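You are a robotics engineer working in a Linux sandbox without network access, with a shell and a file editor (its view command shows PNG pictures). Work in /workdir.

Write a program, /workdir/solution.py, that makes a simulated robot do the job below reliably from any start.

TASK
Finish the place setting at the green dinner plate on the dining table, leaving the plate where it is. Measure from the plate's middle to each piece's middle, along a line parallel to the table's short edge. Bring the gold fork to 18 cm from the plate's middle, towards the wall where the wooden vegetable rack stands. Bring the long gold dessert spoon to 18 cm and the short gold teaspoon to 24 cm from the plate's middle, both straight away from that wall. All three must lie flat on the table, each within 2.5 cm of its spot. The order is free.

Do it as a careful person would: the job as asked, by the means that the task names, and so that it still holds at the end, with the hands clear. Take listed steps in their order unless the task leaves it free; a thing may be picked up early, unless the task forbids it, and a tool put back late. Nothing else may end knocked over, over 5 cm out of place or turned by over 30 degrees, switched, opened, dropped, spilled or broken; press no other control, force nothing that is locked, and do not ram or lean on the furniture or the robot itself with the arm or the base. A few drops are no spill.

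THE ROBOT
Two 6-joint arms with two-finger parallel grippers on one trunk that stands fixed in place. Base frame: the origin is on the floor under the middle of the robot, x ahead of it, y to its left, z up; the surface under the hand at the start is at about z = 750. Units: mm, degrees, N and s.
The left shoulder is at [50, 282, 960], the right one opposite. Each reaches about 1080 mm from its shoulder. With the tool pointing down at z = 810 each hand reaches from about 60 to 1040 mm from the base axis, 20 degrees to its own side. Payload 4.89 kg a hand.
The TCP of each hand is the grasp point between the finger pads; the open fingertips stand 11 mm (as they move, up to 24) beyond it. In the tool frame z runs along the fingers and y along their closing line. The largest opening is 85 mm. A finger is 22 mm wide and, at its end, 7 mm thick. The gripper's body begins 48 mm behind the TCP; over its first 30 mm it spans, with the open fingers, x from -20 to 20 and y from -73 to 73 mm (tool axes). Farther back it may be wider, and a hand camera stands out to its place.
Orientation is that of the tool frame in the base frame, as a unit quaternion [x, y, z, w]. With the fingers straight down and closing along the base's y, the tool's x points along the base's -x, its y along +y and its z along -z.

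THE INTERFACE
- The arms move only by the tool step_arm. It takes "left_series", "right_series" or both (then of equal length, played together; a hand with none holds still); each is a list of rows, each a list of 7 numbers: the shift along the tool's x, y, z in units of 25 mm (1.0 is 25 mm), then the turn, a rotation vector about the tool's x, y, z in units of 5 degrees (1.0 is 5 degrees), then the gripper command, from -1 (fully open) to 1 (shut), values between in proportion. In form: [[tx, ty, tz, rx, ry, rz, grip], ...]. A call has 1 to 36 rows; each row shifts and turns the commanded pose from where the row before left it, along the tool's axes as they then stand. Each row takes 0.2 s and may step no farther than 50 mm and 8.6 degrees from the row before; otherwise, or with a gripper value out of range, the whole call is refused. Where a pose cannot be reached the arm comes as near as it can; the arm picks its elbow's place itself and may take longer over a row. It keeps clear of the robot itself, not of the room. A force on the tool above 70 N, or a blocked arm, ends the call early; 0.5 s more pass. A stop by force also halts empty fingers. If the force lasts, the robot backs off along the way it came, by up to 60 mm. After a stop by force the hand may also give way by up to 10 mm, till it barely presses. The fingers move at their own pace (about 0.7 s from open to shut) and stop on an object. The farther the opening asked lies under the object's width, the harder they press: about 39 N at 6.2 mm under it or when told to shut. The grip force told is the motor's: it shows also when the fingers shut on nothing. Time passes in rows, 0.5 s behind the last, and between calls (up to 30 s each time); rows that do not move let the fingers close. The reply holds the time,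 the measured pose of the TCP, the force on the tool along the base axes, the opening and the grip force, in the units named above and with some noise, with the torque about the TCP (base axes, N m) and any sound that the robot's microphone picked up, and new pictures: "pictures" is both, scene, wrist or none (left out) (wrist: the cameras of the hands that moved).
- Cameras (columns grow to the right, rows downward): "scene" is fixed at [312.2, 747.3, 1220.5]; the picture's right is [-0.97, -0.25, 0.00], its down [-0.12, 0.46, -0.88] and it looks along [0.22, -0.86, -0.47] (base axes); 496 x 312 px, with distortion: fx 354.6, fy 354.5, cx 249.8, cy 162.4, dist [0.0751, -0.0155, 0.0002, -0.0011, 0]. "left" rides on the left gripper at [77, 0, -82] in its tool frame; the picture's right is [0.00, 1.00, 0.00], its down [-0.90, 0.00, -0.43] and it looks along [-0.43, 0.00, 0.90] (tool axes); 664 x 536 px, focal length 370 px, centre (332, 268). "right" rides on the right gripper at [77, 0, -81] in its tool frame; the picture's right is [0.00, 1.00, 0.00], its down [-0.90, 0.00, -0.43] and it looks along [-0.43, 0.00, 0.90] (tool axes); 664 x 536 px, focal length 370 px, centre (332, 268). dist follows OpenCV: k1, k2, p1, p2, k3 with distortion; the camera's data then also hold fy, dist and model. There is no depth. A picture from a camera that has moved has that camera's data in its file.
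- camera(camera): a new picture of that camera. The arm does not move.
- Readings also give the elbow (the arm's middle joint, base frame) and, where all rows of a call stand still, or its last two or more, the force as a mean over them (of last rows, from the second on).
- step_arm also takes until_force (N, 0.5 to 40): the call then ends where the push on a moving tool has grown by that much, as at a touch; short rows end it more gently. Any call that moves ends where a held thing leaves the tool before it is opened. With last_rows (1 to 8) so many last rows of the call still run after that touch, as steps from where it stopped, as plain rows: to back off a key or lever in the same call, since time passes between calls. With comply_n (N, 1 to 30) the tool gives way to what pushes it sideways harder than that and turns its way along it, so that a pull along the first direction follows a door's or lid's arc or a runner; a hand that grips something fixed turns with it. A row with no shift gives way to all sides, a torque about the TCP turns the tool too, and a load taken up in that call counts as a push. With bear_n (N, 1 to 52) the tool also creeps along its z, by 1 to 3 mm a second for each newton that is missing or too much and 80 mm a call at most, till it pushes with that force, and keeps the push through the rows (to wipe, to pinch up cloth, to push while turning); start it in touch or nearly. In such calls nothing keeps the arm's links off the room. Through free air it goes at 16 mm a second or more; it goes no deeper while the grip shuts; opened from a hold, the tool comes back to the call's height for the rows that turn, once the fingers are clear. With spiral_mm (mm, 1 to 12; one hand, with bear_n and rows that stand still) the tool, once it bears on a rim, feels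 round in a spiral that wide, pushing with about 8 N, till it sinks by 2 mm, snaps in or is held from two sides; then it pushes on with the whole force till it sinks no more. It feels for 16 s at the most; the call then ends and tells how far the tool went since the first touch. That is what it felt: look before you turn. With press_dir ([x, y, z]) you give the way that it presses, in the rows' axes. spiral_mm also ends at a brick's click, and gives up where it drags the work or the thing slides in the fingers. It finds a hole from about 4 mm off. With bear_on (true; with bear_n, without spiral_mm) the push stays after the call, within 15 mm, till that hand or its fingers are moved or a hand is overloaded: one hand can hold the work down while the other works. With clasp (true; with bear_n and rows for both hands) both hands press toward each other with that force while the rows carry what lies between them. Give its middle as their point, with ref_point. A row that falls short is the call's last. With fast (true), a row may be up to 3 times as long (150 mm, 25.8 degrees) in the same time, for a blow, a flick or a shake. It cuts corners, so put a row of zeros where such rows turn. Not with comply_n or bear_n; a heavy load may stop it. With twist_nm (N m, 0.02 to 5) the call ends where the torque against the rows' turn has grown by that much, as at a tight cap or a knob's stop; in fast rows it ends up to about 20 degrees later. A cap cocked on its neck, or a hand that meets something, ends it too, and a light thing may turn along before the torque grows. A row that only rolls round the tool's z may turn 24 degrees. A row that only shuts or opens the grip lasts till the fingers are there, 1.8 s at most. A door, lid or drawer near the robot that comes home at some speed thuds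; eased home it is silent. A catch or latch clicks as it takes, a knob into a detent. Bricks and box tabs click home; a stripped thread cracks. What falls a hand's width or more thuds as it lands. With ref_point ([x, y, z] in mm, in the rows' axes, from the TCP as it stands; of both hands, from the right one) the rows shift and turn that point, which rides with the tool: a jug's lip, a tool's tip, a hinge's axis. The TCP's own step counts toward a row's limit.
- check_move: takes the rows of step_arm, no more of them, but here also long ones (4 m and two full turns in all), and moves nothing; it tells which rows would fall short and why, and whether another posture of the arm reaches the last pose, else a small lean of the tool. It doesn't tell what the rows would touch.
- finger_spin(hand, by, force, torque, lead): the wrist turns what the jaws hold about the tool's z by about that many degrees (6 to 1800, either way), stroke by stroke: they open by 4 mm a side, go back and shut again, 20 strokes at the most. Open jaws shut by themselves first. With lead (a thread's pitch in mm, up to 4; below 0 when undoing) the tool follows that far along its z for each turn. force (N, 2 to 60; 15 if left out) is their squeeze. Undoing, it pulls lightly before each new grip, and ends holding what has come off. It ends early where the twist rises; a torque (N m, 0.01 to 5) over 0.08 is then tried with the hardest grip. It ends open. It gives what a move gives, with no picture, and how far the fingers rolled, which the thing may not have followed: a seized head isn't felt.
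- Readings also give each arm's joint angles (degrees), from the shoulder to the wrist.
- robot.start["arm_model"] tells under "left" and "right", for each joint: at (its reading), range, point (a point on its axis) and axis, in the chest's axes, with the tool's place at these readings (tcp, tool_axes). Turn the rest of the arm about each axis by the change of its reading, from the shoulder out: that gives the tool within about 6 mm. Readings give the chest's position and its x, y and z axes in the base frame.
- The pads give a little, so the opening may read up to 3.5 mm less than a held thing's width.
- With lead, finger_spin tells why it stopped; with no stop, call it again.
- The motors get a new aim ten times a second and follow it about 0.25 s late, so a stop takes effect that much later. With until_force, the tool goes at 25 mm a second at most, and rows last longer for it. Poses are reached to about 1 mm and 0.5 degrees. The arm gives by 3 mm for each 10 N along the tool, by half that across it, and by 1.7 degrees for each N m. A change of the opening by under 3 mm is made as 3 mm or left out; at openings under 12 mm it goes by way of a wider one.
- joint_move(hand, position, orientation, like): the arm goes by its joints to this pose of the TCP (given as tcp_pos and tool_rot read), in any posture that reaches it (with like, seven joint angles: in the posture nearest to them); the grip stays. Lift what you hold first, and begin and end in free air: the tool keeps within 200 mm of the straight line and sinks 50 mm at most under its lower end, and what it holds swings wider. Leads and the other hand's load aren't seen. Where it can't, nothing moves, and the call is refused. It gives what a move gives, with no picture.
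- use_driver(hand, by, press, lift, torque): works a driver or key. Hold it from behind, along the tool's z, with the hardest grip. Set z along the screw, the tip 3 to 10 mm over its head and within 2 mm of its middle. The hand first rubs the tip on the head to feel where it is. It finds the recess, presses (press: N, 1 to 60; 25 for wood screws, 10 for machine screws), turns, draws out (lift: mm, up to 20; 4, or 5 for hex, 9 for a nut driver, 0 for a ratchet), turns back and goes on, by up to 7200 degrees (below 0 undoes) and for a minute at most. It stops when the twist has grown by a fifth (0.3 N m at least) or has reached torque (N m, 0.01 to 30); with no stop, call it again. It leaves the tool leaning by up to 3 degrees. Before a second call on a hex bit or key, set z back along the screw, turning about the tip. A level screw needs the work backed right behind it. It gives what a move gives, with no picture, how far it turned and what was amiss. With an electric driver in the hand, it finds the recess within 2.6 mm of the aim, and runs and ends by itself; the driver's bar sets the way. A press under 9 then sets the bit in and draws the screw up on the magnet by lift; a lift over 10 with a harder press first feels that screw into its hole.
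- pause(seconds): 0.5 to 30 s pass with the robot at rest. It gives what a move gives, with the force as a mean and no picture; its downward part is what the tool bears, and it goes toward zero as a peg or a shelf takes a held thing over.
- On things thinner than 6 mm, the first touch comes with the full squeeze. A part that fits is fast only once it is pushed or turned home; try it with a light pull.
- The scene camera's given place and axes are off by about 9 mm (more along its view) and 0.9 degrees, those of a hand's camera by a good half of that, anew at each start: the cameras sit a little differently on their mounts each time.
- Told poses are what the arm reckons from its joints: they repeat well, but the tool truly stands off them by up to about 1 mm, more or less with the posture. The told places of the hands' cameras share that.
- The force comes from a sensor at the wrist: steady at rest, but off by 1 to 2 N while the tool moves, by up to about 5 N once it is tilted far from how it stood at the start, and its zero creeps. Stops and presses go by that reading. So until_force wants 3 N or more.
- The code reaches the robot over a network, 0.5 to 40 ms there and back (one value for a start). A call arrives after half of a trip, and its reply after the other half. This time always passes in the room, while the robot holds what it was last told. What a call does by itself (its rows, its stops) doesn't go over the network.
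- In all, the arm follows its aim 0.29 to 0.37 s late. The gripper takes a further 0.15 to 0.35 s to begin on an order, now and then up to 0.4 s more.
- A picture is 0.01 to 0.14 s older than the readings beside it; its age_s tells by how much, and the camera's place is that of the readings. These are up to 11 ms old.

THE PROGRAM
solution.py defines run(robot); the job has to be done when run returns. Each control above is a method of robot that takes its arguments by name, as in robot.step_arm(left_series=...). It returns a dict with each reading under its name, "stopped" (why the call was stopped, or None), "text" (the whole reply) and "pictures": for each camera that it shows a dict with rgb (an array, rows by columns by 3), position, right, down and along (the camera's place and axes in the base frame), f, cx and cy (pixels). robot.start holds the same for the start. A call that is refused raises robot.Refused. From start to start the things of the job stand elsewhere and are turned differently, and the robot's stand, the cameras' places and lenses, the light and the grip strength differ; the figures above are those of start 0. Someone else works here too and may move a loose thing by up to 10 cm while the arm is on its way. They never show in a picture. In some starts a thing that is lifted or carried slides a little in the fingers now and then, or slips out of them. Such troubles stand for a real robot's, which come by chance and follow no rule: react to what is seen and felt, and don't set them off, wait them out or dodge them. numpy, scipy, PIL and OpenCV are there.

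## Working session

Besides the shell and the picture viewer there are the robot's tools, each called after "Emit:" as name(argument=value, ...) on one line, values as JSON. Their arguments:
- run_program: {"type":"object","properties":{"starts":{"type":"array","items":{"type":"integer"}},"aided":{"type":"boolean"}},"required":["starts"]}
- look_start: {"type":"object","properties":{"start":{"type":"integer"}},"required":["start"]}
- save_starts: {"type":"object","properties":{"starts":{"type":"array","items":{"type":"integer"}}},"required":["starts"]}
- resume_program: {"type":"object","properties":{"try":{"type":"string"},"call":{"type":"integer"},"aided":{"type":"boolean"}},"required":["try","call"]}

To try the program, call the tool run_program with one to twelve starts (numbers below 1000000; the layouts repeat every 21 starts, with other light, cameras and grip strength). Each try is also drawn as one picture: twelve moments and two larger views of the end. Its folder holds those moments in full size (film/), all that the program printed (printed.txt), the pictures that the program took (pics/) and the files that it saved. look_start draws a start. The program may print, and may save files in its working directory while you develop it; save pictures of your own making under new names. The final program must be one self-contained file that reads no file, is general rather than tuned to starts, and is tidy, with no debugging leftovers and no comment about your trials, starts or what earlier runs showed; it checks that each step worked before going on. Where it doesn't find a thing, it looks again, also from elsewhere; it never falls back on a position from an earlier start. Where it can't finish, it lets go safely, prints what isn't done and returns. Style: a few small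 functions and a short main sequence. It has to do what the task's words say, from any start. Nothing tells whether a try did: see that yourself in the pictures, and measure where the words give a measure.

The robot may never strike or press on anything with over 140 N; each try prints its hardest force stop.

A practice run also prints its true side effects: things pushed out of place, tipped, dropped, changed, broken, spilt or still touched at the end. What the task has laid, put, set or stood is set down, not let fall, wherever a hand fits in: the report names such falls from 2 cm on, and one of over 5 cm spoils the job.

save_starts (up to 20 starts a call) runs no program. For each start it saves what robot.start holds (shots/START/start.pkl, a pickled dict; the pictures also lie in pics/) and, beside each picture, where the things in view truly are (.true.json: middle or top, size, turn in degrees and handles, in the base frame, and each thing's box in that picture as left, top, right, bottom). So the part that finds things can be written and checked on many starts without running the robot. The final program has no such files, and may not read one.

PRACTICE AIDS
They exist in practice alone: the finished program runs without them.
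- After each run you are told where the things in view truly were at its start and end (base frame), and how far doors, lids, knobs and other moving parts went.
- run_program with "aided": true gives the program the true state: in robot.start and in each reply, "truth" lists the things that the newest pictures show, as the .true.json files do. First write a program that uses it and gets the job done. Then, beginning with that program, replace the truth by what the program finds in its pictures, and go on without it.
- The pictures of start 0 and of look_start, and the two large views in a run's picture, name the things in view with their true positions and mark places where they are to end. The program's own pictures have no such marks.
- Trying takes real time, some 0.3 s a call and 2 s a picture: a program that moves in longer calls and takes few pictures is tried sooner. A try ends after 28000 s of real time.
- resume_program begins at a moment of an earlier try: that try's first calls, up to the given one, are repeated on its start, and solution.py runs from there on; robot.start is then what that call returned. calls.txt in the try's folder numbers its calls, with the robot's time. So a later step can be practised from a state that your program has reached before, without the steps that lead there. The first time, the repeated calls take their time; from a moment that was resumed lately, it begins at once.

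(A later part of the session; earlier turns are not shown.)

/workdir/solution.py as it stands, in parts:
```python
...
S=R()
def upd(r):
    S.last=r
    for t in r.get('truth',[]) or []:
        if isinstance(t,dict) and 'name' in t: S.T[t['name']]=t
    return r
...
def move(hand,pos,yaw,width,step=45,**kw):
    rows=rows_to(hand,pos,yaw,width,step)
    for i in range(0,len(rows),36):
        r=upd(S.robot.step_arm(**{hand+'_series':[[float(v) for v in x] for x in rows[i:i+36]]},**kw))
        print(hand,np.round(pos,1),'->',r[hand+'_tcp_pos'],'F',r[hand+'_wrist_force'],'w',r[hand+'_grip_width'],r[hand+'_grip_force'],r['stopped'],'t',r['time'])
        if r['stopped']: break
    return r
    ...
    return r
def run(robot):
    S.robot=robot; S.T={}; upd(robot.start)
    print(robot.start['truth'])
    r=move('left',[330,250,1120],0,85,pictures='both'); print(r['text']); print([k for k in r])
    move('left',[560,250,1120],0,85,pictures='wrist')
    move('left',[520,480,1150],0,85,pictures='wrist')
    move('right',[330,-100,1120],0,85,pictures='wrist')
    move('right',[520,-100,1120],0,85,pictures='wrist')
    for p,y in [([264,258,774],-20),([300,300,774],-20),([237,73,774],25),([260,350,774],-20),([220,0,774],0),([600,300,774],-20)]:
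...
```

Emit:
run_program(starts=[0], aided=true)

```text
start 0: the program ran to its end; ended at 100 s after 63 calls; force stops 0; side effects: none; picture: runs/003_start0/film.png
truly, at the start (base frame, mm): fork middle [560.0, 230.0, 752.0], turned 105.0 degrees; dessert spoon middle [312.0, 239.0, 753.0], turned -110.0 degrees; teaspoon middle [352.0, -34.0, 753.0], turned 115.0 degrees; pot of basil middle [950.0, 230.0, 875.0], turned 110.0 degrees; dinner plate middle [585.0, -99.0, 762.0], turned 90.0 degrees; orange middle [918.0, -1.0, 799.0], turned 130.0 degrees; mixing bowl middle [950.0, -30.0, 791.0], turned 90.0 degrees
truly, at the end (base frame, mm): fork middle [585.0, 81.0, 752.0], turned 90.0 degrees; dining table top [950.0, -80.0, 750.0], turned 90.0 degrees; dessert spoon middle [581.0, -288.0, 753.0], turned -88.0 degrees; teaspoon middle [586.0, -339.0, 753.0], turned 90.0 degrees; dinner plate middle [585.0, -99.0, 762.0], turned 90.0 degrees; orange middle [918.0, -1.0, 799.0], turned 130.0 degrees; pot of basil middle [950.0, 230.0, 875.0], turned 110.0 degrees; mixing bowl middle [950.0, -30.0, 791.0], turned 90.0 degrees
: 82.1
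left_tcp_pos: [560.2, 230.3, 773.6]
left_tool_rot: [-0.129, 0.992, 0.001, -0.003]
left_wrist_force: [0.0, 0.1, 0.8]
left_moment: [0.0, 0.0, 0.01]
left_grip_width: 31.6
left_grip_force: 0.1
left_joint angles: [6.2, 27.3, 0.0, 117.8, 144.8, 89.9, 21.0]
left_elbow: [252.9, 392.1, 1338.0]
right_tcp_pos: [520.0, -479.3, 1100.1]
right_tool_rot: [0.0, 1.0, -0.001, -0.001]
right_wrist_force: [0.5, 0.6, -0.4]
right_moment: [-0.09, 0.07, 0.01]
right_grip_width: 85.2
right_grip_force: 0.0
right_joint angles: [-24.1, -6.2, 0.0, 102.1, 95.8, 90.1, -24.1]
right_elbow: [21.0, -394.9, 1383.0]
left joints allow a turn about the tool's z of: [190.0, -150.0]
chest position: [-0.1, -0.0, 960.0]
chest axes: [[1.0, 0.0, 0.0], [0.0, 1.0, 0.0], [0.0, 0.0, 1.0]]
stopped in row 13 (left hand): the force on the tool changed by as much as was asked; the commanded pose now lies on the row's line, as far along as the tool got
left hold 32 [560.2, 230.2, 773.6] F [0.4, 0.1, 0.5] w 31.6 0.1 None t 83.4
left [560.  230.  775.1] -> [559.9, 230.2, 775.1] F [1.5, 0.1, -0.1] w 31.6 0.1 None t 84.3
left hold 0 [559.9, 230.1, 775.1] F [1.2, 0.2, 0.0] w 8.0 39.1 None t 86.0
left hold 0 [559.9, 230.1, 775.1] F [1.1, 0.2, -0.3] w 8.0 39.3 None t 87.1
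left [560.  230.  813.6] -> [560.1, 229.8, 813.5] F [0.9, 0.1, -0.2] w 8.0 38.5 None t 88.3
{'name': 'fork', 'centre': [560.0, 230.0, 790.0], 'size': [22.0, 190.0, 4.0], 'yaw': 105.0, 'tilt': 1, 'foot_top_z': [788.0, 793.0]}
left [585.   81.  813.6] -> [584.8, 80.6, 813.8] F [0.2, 0.7, -1.0] w 8.0 39.1 None t 90.2
left [585.   81.  813.6] -> [585.5, 81.0, 813.6] F [0.6, 0.7, -0.7] w 8.0 38.9 None t 91.1
{'name': 'fork', 'centre': [585.0, 81.0, 790.0], 'size': [22.0, 190.0, 4.0], 'yaw': 90.0, 'tilt': 1, 'foot_top_z': [788.0, 793.0]}
left [585.   81.  781.6] -> [584.2, 81.1, 781.2] F [0.1, 0.7, -1.3] w 8.0 38.8 None t 92.4
left [585.   81.  773.6] -> [585.4, 80.9, 775.4] F [0.3, 0.4, 0.7] w 8.0 38.3 stopped in row 8 (left hand): the force on the tool changed by as much as was asked; the commanded pose now lies on the row's line, as far along as the tool got t 94.8
left hold 28 [585.4, 80.9, 775.4] F [0.6, 0.8, 0.7] w 28.0 0.2 None t 96.3
left [585.   81.  833.6] -> [584.7, 81.9, 833.7] F [0.0, 0.1, -0.4] w 27.6 0.2 None t 97.5
left [ 585.   81. 1000.] -> [584.6, 81.1, 999.7] F [0.4, -0.3, -0.2] w 84.8 0.0 None t 99.7
{'name': 'fork', 'centre': [585.0, 81.0, 752.0], 'size': [22.0, 190.0, 4.0], 'yaw': 90.0, 'tilt': 0, 'foot_top_z': [750.0, 754.0]}
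```

```bash
cd /workdir/runs/003_start0; ls . pics | head -120 | tr '\n' ' '; grep -v -E '^(left|right)_|^chest' printed.txt | cut -c1-260 | sed -n 2,62p
```

```text
.: calls.txt film film.png pics printed.txt solution.py  pics: 000_left.json 000_left.png 000_right.json 000_right.png 000_scene.json 000_scene.png 001_left.json 001_left.png 001_scene.json 001_scene.png 002_left.json 002_left.png 003_left.json 003_left.png 004_right.json 004_right.png 006_right.json 006_right.png 013_right.json 013_right.png 014_right.json 014_right.png 016_right.json 016_right.png 021_right.json 021_right.png 024_right.json 024_right.png 024_scene.json 024_scene.png 026_right.json 026_right.png 033_right.json 033_right.png 034_right.json 034_right.png 035_right.json 035_right.png 037_right.json 037_right.png 042_right.json 042_right.png 045_right.json 045_right.png 045_scene.json 045_scene.png 047_right.json 047_right.png 054_right.json 054_right.png 056_left.json 056_left.png 058_left.json 058_left.png 059_left.json 059_left.png 064_left.json 064_left.png 067_left.json 067_left.png 067_scene.json 067_scene.png 069_left.json 069_left.png 075_left.json 075_left.png left [ 330  250 1120] -> [329.8, 250.1, 1119.2] F [0.1, -0.1, 0.4] w 85.2 0.0 None t 2.5
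time: 2.5
left joints allow a turn about the tool's z of: [180.0, -160.0]
['stopped', 'text', 'time', 'left_tcp_pos', 'left_tool_rot', 'left_wrist_force', 'left_moment', 'left_grip_width', 'left_grip_force', 'left_joint angles', 'left_elbow', 'right_tcp_pos', 'right_tool_rot', 'right_wrist_force', 'right_moment', 'right_grip_width',
left [ 560  250 1120] -> [561.0, 250.3, 1120.3] F [0.4, 0.4, 0.4] w 85.2 0.0 None t 4.4
left [ 520  480 1150] -> [519.0, 479.8, 1149.6] F [0.0, -0.1, 0.0] w 85.2 0.0 None t 6.3
right [ 330 -100 1120] -> [329.9, -100.1, 1119.5] F [0.2, 0.1, 0.2] w 85.2 0.0 None t 8.8
right [ 520 -100 1120] -> [520.0, -100.4, 1118.9] F [-0.6, -0.5, 0.5] w 85.2 0.1 None t 10.5
[264, 258, 774] every row is in reach ['stopped', 'text', 'every row is in reach', 'truth', 'pictures']
[300, 300, 774] every row is in reach ['stopped', 'text', 'every row is in reach', 'truth', 'pictures']
[237, 73, 774] every row is in reach ['stopped', 'text', 'every row is in reach', 'truth', 'pictures']
[260, 350, 774] right hand would fall short: row 14 (row 14: the arm would meet the other arm; short by 17.0 mm and 1.0 degrees; no clear posture reaches the last pose from here; it does with the tool turned by [-14.0, 5.0, 0.0] degrees about the base axes) ['
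[220, 0, 774] every row is in reach ['stopped', 'text', 'every row is in reach', 'truth', 'pictures']
[600, 300, 774] every row is in reach ['stopped', 'text', 'every row is in reach', 'truth', 'pictures']
right [ 312.  239. 1000.] -> [311.3, 239.7, 1000.4] F [-0.1, 0.5, -0.3] w 85.2 0.0 None t 13.4
right [312. 239. 900.] -> [312.9, 239.6, 900.4] F [-0.2, -0.1, -0.1] w 85.2 0.1 None t 14.7
right [312. 239. 800.] -> [311.5, 238.6, 799.8] F [-0.6, -0.1, 0.3] w 31.6 0.2 None t 16.7
right [312. 239. 782.] -> [312.2, 239.1, 782.1] F [0.4, 0.1, 0.2] w 31.6 0.0 None t 18.1
right [312. 239. 765.] -> [312.1, 239.4, 773.5] F [0.4, -0.5, 1.2] w 31.6 0.0 stopped in row 12 (right hand): the force on the tool changed by as much as was asked; the commanded pose now lies on the row's line, as far along as the tool got t 20.9
time: 20.9
right joints allow a turn about the tool's z of: [90.0, -250.0]
stopped in row 12 (right hand): the force on the tool changed by as much as was asked; the commanded pose now lies on the row's line, as far along as the tool got
right hold 32 [312.1, 239.4, 773.5] F [0.3, -0.6, 0.7] w 31.6 0.1 None t 22.2
right [312. 239. 775.] -> [312.2, 239.5, 774.3] F [0.4, 0.0, 0.4] w 31.6 0.0 None t 23.1
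right hold 0 [312.1, 239.5, 774.3] F [0.8, -0.3, 0.8] w 8.4 38.1 None t 24.6
right hold 0 [312.2, 239.5, 774.3] F [0.5, -0.2, 0.6] w 8.4 39.1 None t 25.6
right [312.  239.  813.5] -> [311.7, 238.4, 814.1] F [-0.5, 0.6, -0.1] w 8.4 39.2 None t 26.9
{'name': 'dessert spoon', 'centre': [312.0, 238.0, 793.0], 'size': [37.0, 184.0, 7.0], 'yaw': -110.0, 'tilt': 0, 'foot_top_z': [790.0, 797.0]}
right [ 312.  -279.   813.5] -> [312.1, -278.9, 812.5] F [0.6, 0.5, -0.4] w 8.0 39.2 None t 31.2
right [ 585.  -279.   813.5] -> [585.9, -278.0, 813.8] F [-0.9, -0.3, -0.5] w 8.0 39.1 None t 33.9
{'name': 'dessert spoon', 'centre': [579.0, -278.0, 791.0], 'size': [37.0, 184.0, 7.0], 'yaw': -90.0, 'tilt': 4, 'foot_top_z': [781.0, 801.0]}
right [ 585.  -279.   781.5] -> [584.9, -279.0, 781.7] F [-0.1, 0.0, -0.5] w 8.0 39.4 None t 35.2
right [ 585.  -279.   773.5] -> [584.6, -278.9, 777.8] F [-0.8, 0.4, 2.1] w 0.0 31.2 stopped in row 8 (right hand): the force on the tool changed by as much as was asked; the commanded pose now lies on the row's line, as far along as the tool got t 37.4
right hold 28 [584.6, -278.9, 777.8] F [0.2, 0.0, 0.0] w 28.0 0.1 None t 38.9
right [ 585.  -279.   833.5] -> [585.2, -279.1, 833.4] F [0.1, 0.6, -1.1] w 28.0 0.0 None t 40.1
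right [ 585. -279. 1000.] -> [586.1, -279.4, 999.8] F [-0.2, 0.4, -0.6] w 84.8 0.1 None t 41.6
{'name': 'dessert spoon', 'centre': [581.0, -288.0, 753.0], 'size': [37.0, 184.0, 7.0], 'yaw': -88.0, 'tilt': 0, 'foot_top_z': [750.0, 757.0]}
right [ 352.  -34. 1000.] -> [351.2, -34.4, 1000.8] F [0.4, -0.2, -0.4] w 84.8 0.1 None t 43.9
right [352. -34. 900.] -> [351.8, -33.8, 900.1] F [-0.3, 0.7, 0.6] w 84.8 0.0 None t 45.2
right [352. -34. 800.] -> [351.8, -34.2, 800.1] F [0.3, 0.6, 0.5] w 32.4 0.0 None t 47.2
right [352. -34. 782.] -> [352.2, -34.2, 782.1] F [-0.4, -0.2, 0.9] w 32.4 0.0 None t 48.6
right [352. -34. 765.] -> [352.5, -33.8, 773.3] F [0.0, 1.1, 1.1] w 32.4 0.0 stopped in row 12 (right hand): the force on the tool changed by as much as was asked; the commanded pose now lies on the row's line, as far along as the tool got t 51.5
time: 51.5
right joints allow a turn about the tool's z of: [160.0, -180.0]
stopped in row 12 (right hand): the force on the tool changed by as much as was asked; the commanded pose now lies on the row's line, as far along as the tool got
right hold 32 [352.4, -33.8, 773.3] F [0.2, 1.3, 0.5] w 32.4 0.1 None t 52.7
right [352.  -34.  774.8] -> [352.2, -34.0, 774.3] F [0.1, 0.6, -0.5] w 32.4 0.2 None t 53.6
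right hold 0 [351.2, -34.2, 774.4] F [0.2, -0.2, -0.1] w 8.4 38.5 None t 55.1
right hold 0 [351.3, -34.2, 774.4] F [0.1, 0.2, -0.4] w 8.4 38.9 None t 56.2
right [352.  -34.  813.3] -> [353.0, -33.8, 813.7] F [0.0, 0.1, -0.5] w 8.4 38.4 None t 57.5
{'name': 'teaspoon', 'centre': [354.0, -33.0, 793.0], 'size': [27.0, 134.0, 7.0], 'yaw': 115.0, 'tilt': 1, 'foot_top_z': [788.0, 797.0]}
right [ 352.  -339.   813.3] -> [352.6, -339.8, 813.6] F [0.3, 0.8, 0.5] w 8.4 38.1 None t 60.4
right [ 585.  -339.   813.3] -> [586.0, -338.8, 814.1] F [-0.5, -0.7, -0.2] w 8.4 39.3 None t 62.6
{'name': 'teaspoon', 'centre': [587.0, -339.0, 793.0], 'size': [27.0, 134.0, 7.0], 'yaw': 90.0, 'tilt': 1, 'foot_top_z': [789.0, 797.0]}
right [ 585.  -339.   781.3] -> [585.0, -339.4, 782.0] F [-0.5, 0.1, 0.1] w 8.4 38.8 None t 63.9
right [ 585.  -339.   773.3] -> [585.0, -339.1, 774.6] F [0.5, 0.4, 0.6] w 8.4 38.9 stopped in row 9 (right hand): the force on the tool changed by as much as was asked; the commanded pose now lies on the row's line, as far along as the tool got t 66.5
right hold 28 [585.1, -339.2, 774.6] F [0.1, -0.1, 0.0] w 28.0 0.1 None t 67.8
right [ 585.  -339.   833.3] -> [584.7, -338.8, 833.6] F [-0.1, 0.3, -0.3] w 28.0 0.1 None t 69.1
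right [ 585. -339. 1000.] -> [585.5, -338.9, 999.9] F [0.3, 0.5, -0.2] w 85.2 0.0 None t 70.5
{'name': 'teaspoon', 'centre': [586.0, -339.0, 753.0], 'size': [27.0, 134.0, 7.0], 'yaw': 90.0, 'tilt': 0, 'foot_top_z': [750.0, 757.0]}
right [ 520 -480 1100] -> [520.0, -479.5, 1100.1] F [0.1, 0.8, -0.2] w 85.2 0.1 None t 72.2
```

View /workdir/runs/003_start0/film.png

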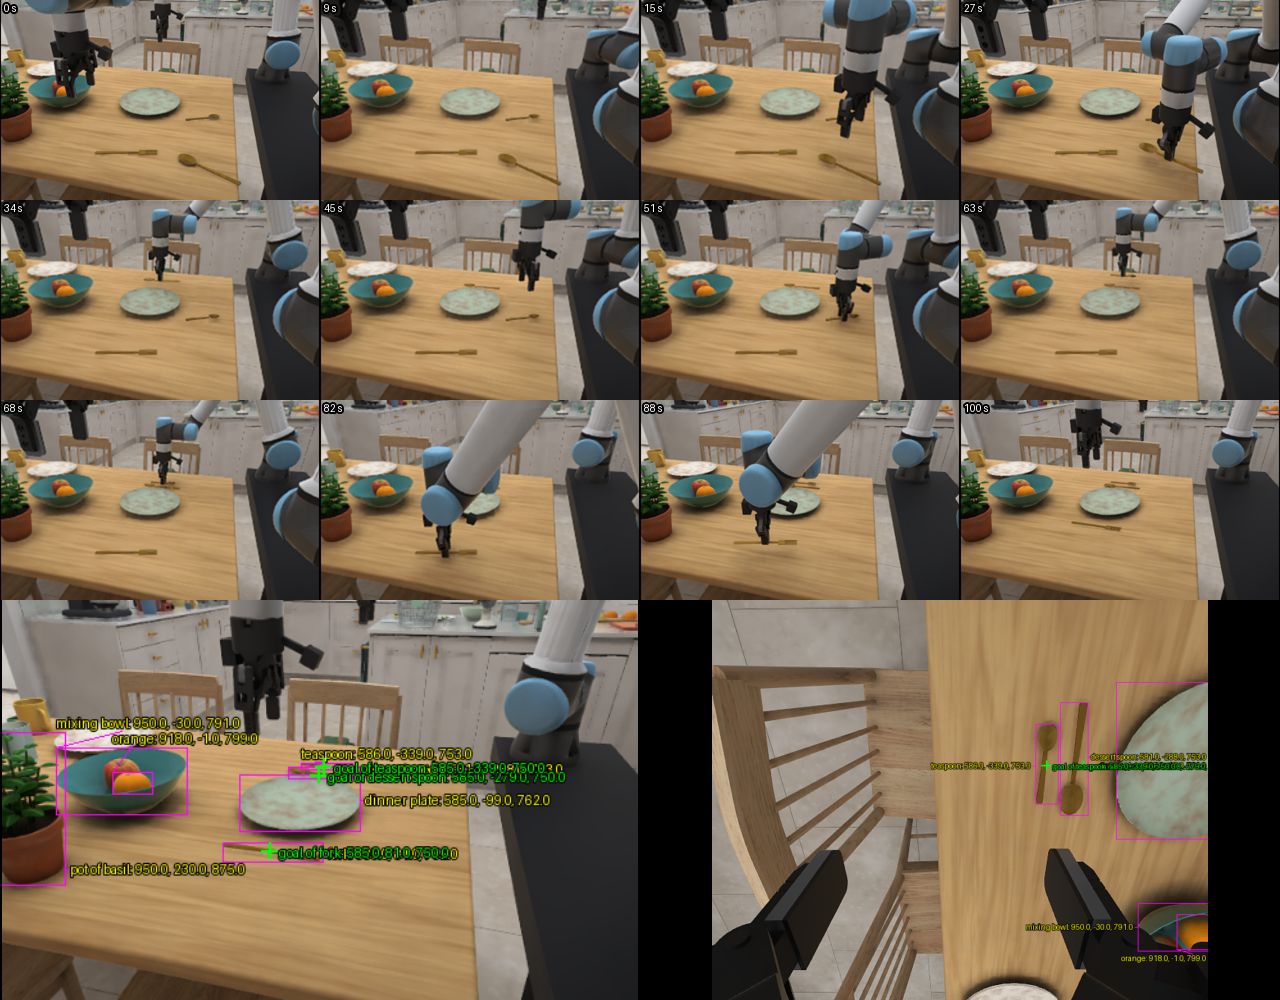

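```bash
cd /workdir/runs/003_start0/pics; python3 -c "
import cv2,numpy as np
n=['001_left','004_right','006_right','013_right','014_right','016_right','021_right','024_right','026_right','045_right','058_left','067_left']
L=[cv2.putText(cv2.resize(cv2.imread(k+'.png'),(498,402),interpolation=cv2.INTER_AREA),k,(5,20),0,.6,(255,255,255),2) for k in n]
cv2.imwrite('/tmp/m.png',np.vstack([np.hstack(L[r*4:r*4+4]) for r in range(3)]))
"
```

```text
(no output)
```

View /tmp/m.png

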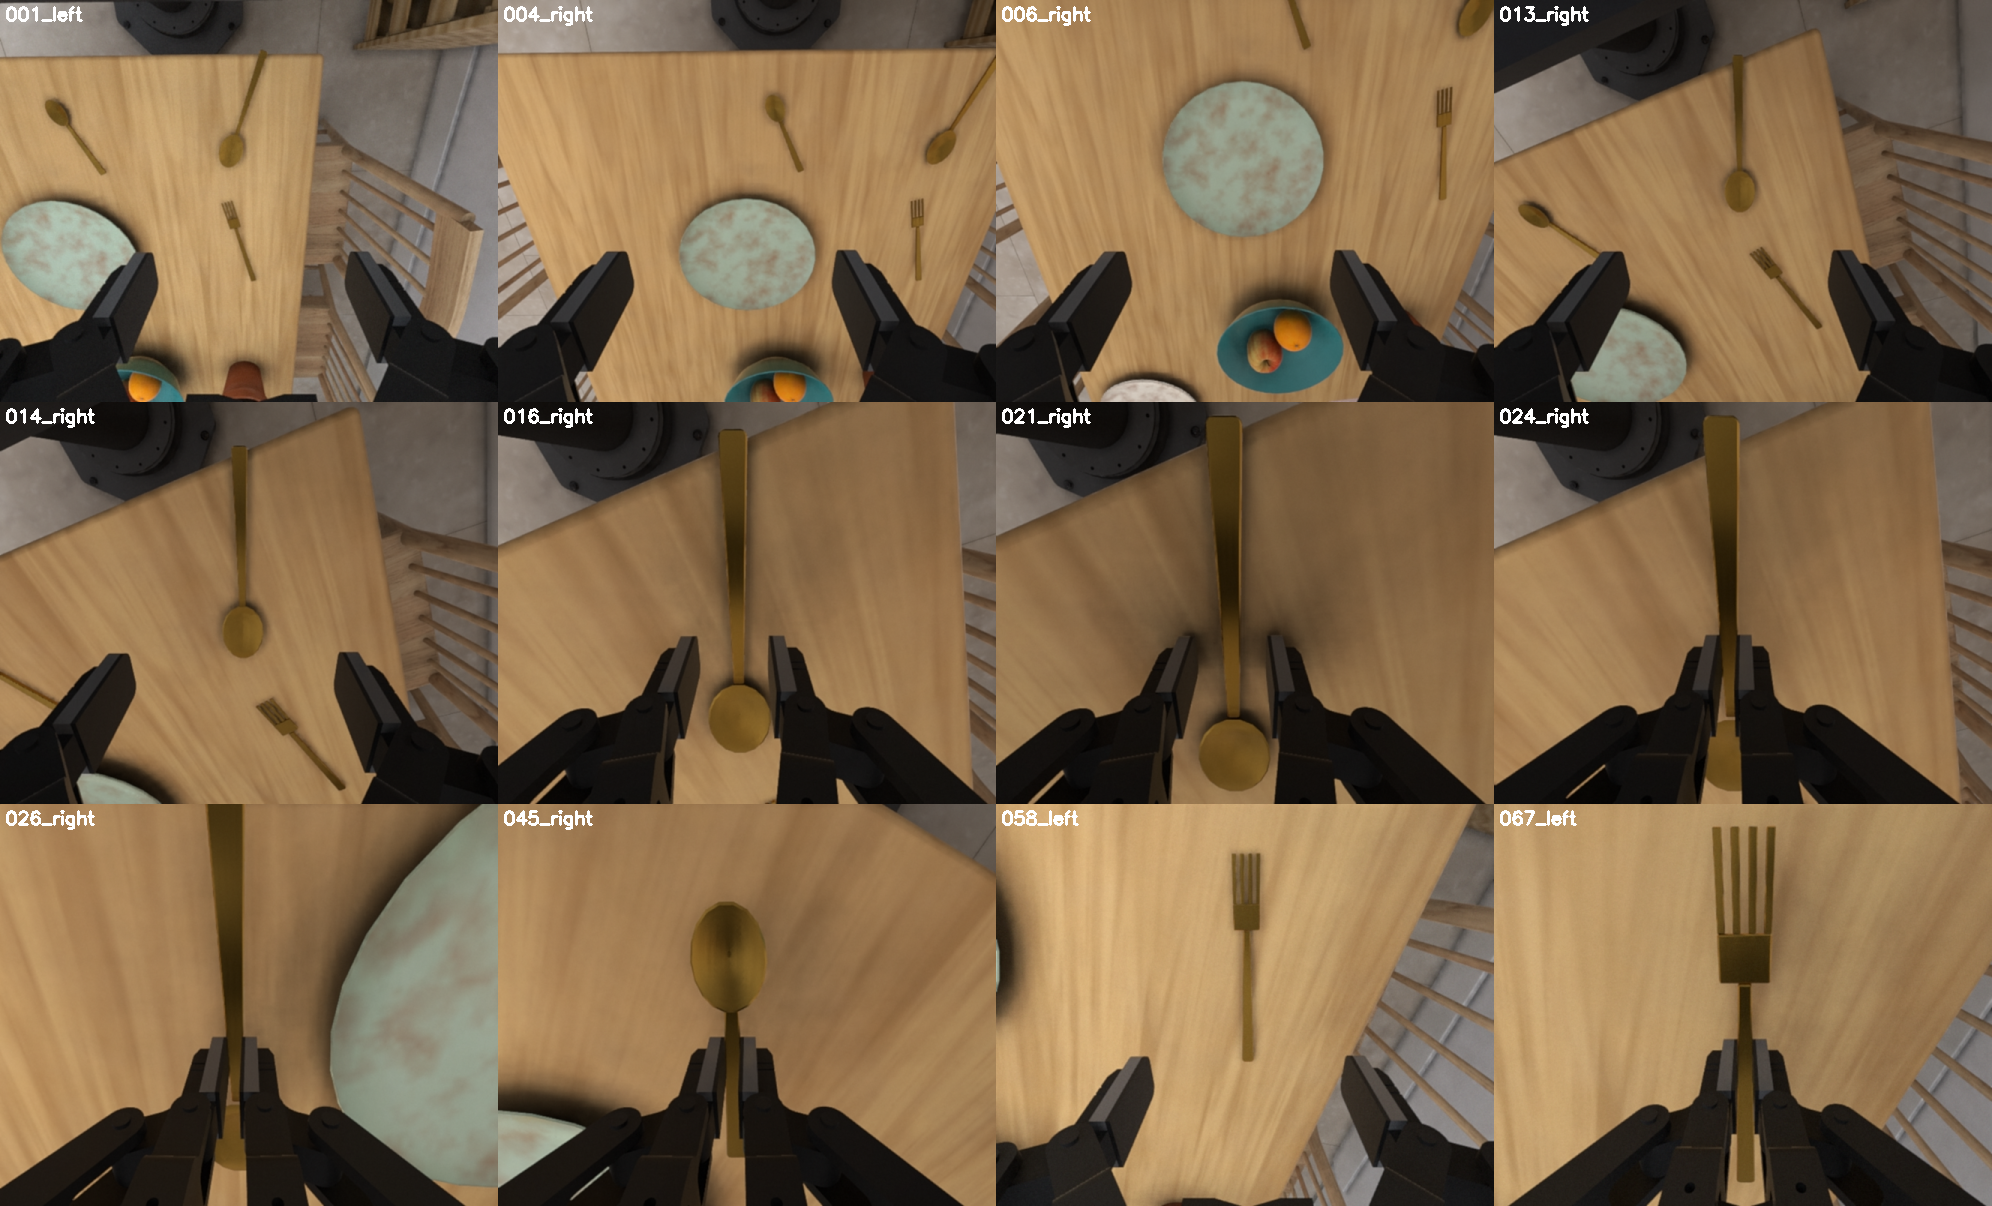

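```bash
cd /workdir; mkdir -p dev; cp solution.py dev/aided1.py; python3 - <<'EOF'
s=open('dev/aided1.py').read()
s=s[:s.index('def run(robot)')]+'''
import pickle
def run(robot):
    S.robot=robot; S.T={}; upd(robot.start)
    D=[]
    def snap(tag,hand,pos,yaw,w):
        r=move(hand,pos,yaw,w,pictures='wrist')
        D.append(dict(tag=tag,hand=hand,pic=r['pictures'][hand],truth=dict(S.T),now=[t['name'] for t in r['truth']],tcp=r[hand+'_tcp_pos'],w=r[hand+'_grip_width']))
    move('left',[520,480,1150],0,85)
    snap('survey','right',[330,40,1180],0,85)
    P=np.array(S.T['dinner plate']['centre'][:2])
    snap('plate','right',[P[0]-60,P[1]-30,1120],0,85)
    for name,hand in [('teaspoon','right'),('dessert spoon','right'),('fork','left')]:
        t=S.T[name]; c=np.array(t['centre'][:2]); yaw=(t['yaw']+180)%180-90
        if hand=='left':
            move('right',[520,-480,1150],0,85)
            snap('plate','left',[P[0]-60,P[1]-30,1120],0,85)
        move(hand,[*c,1000],yaw,85)
        snap('hover '+name,hand,[*c,920],yaw,85)
        t=S.T[name]; c=np.array(t['centre'][:2]); yaw=(t['yaw']+180)%180-90
        snap('close '+name,hand,[*c,815],yaw,36)
        move(hand,[*c,1000],yaw,85)
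    pickle.dump(D,open('data.pkl','wb'))
'''
open('solution.py','w').write(s)
EOF
```

```text
(no output)
```

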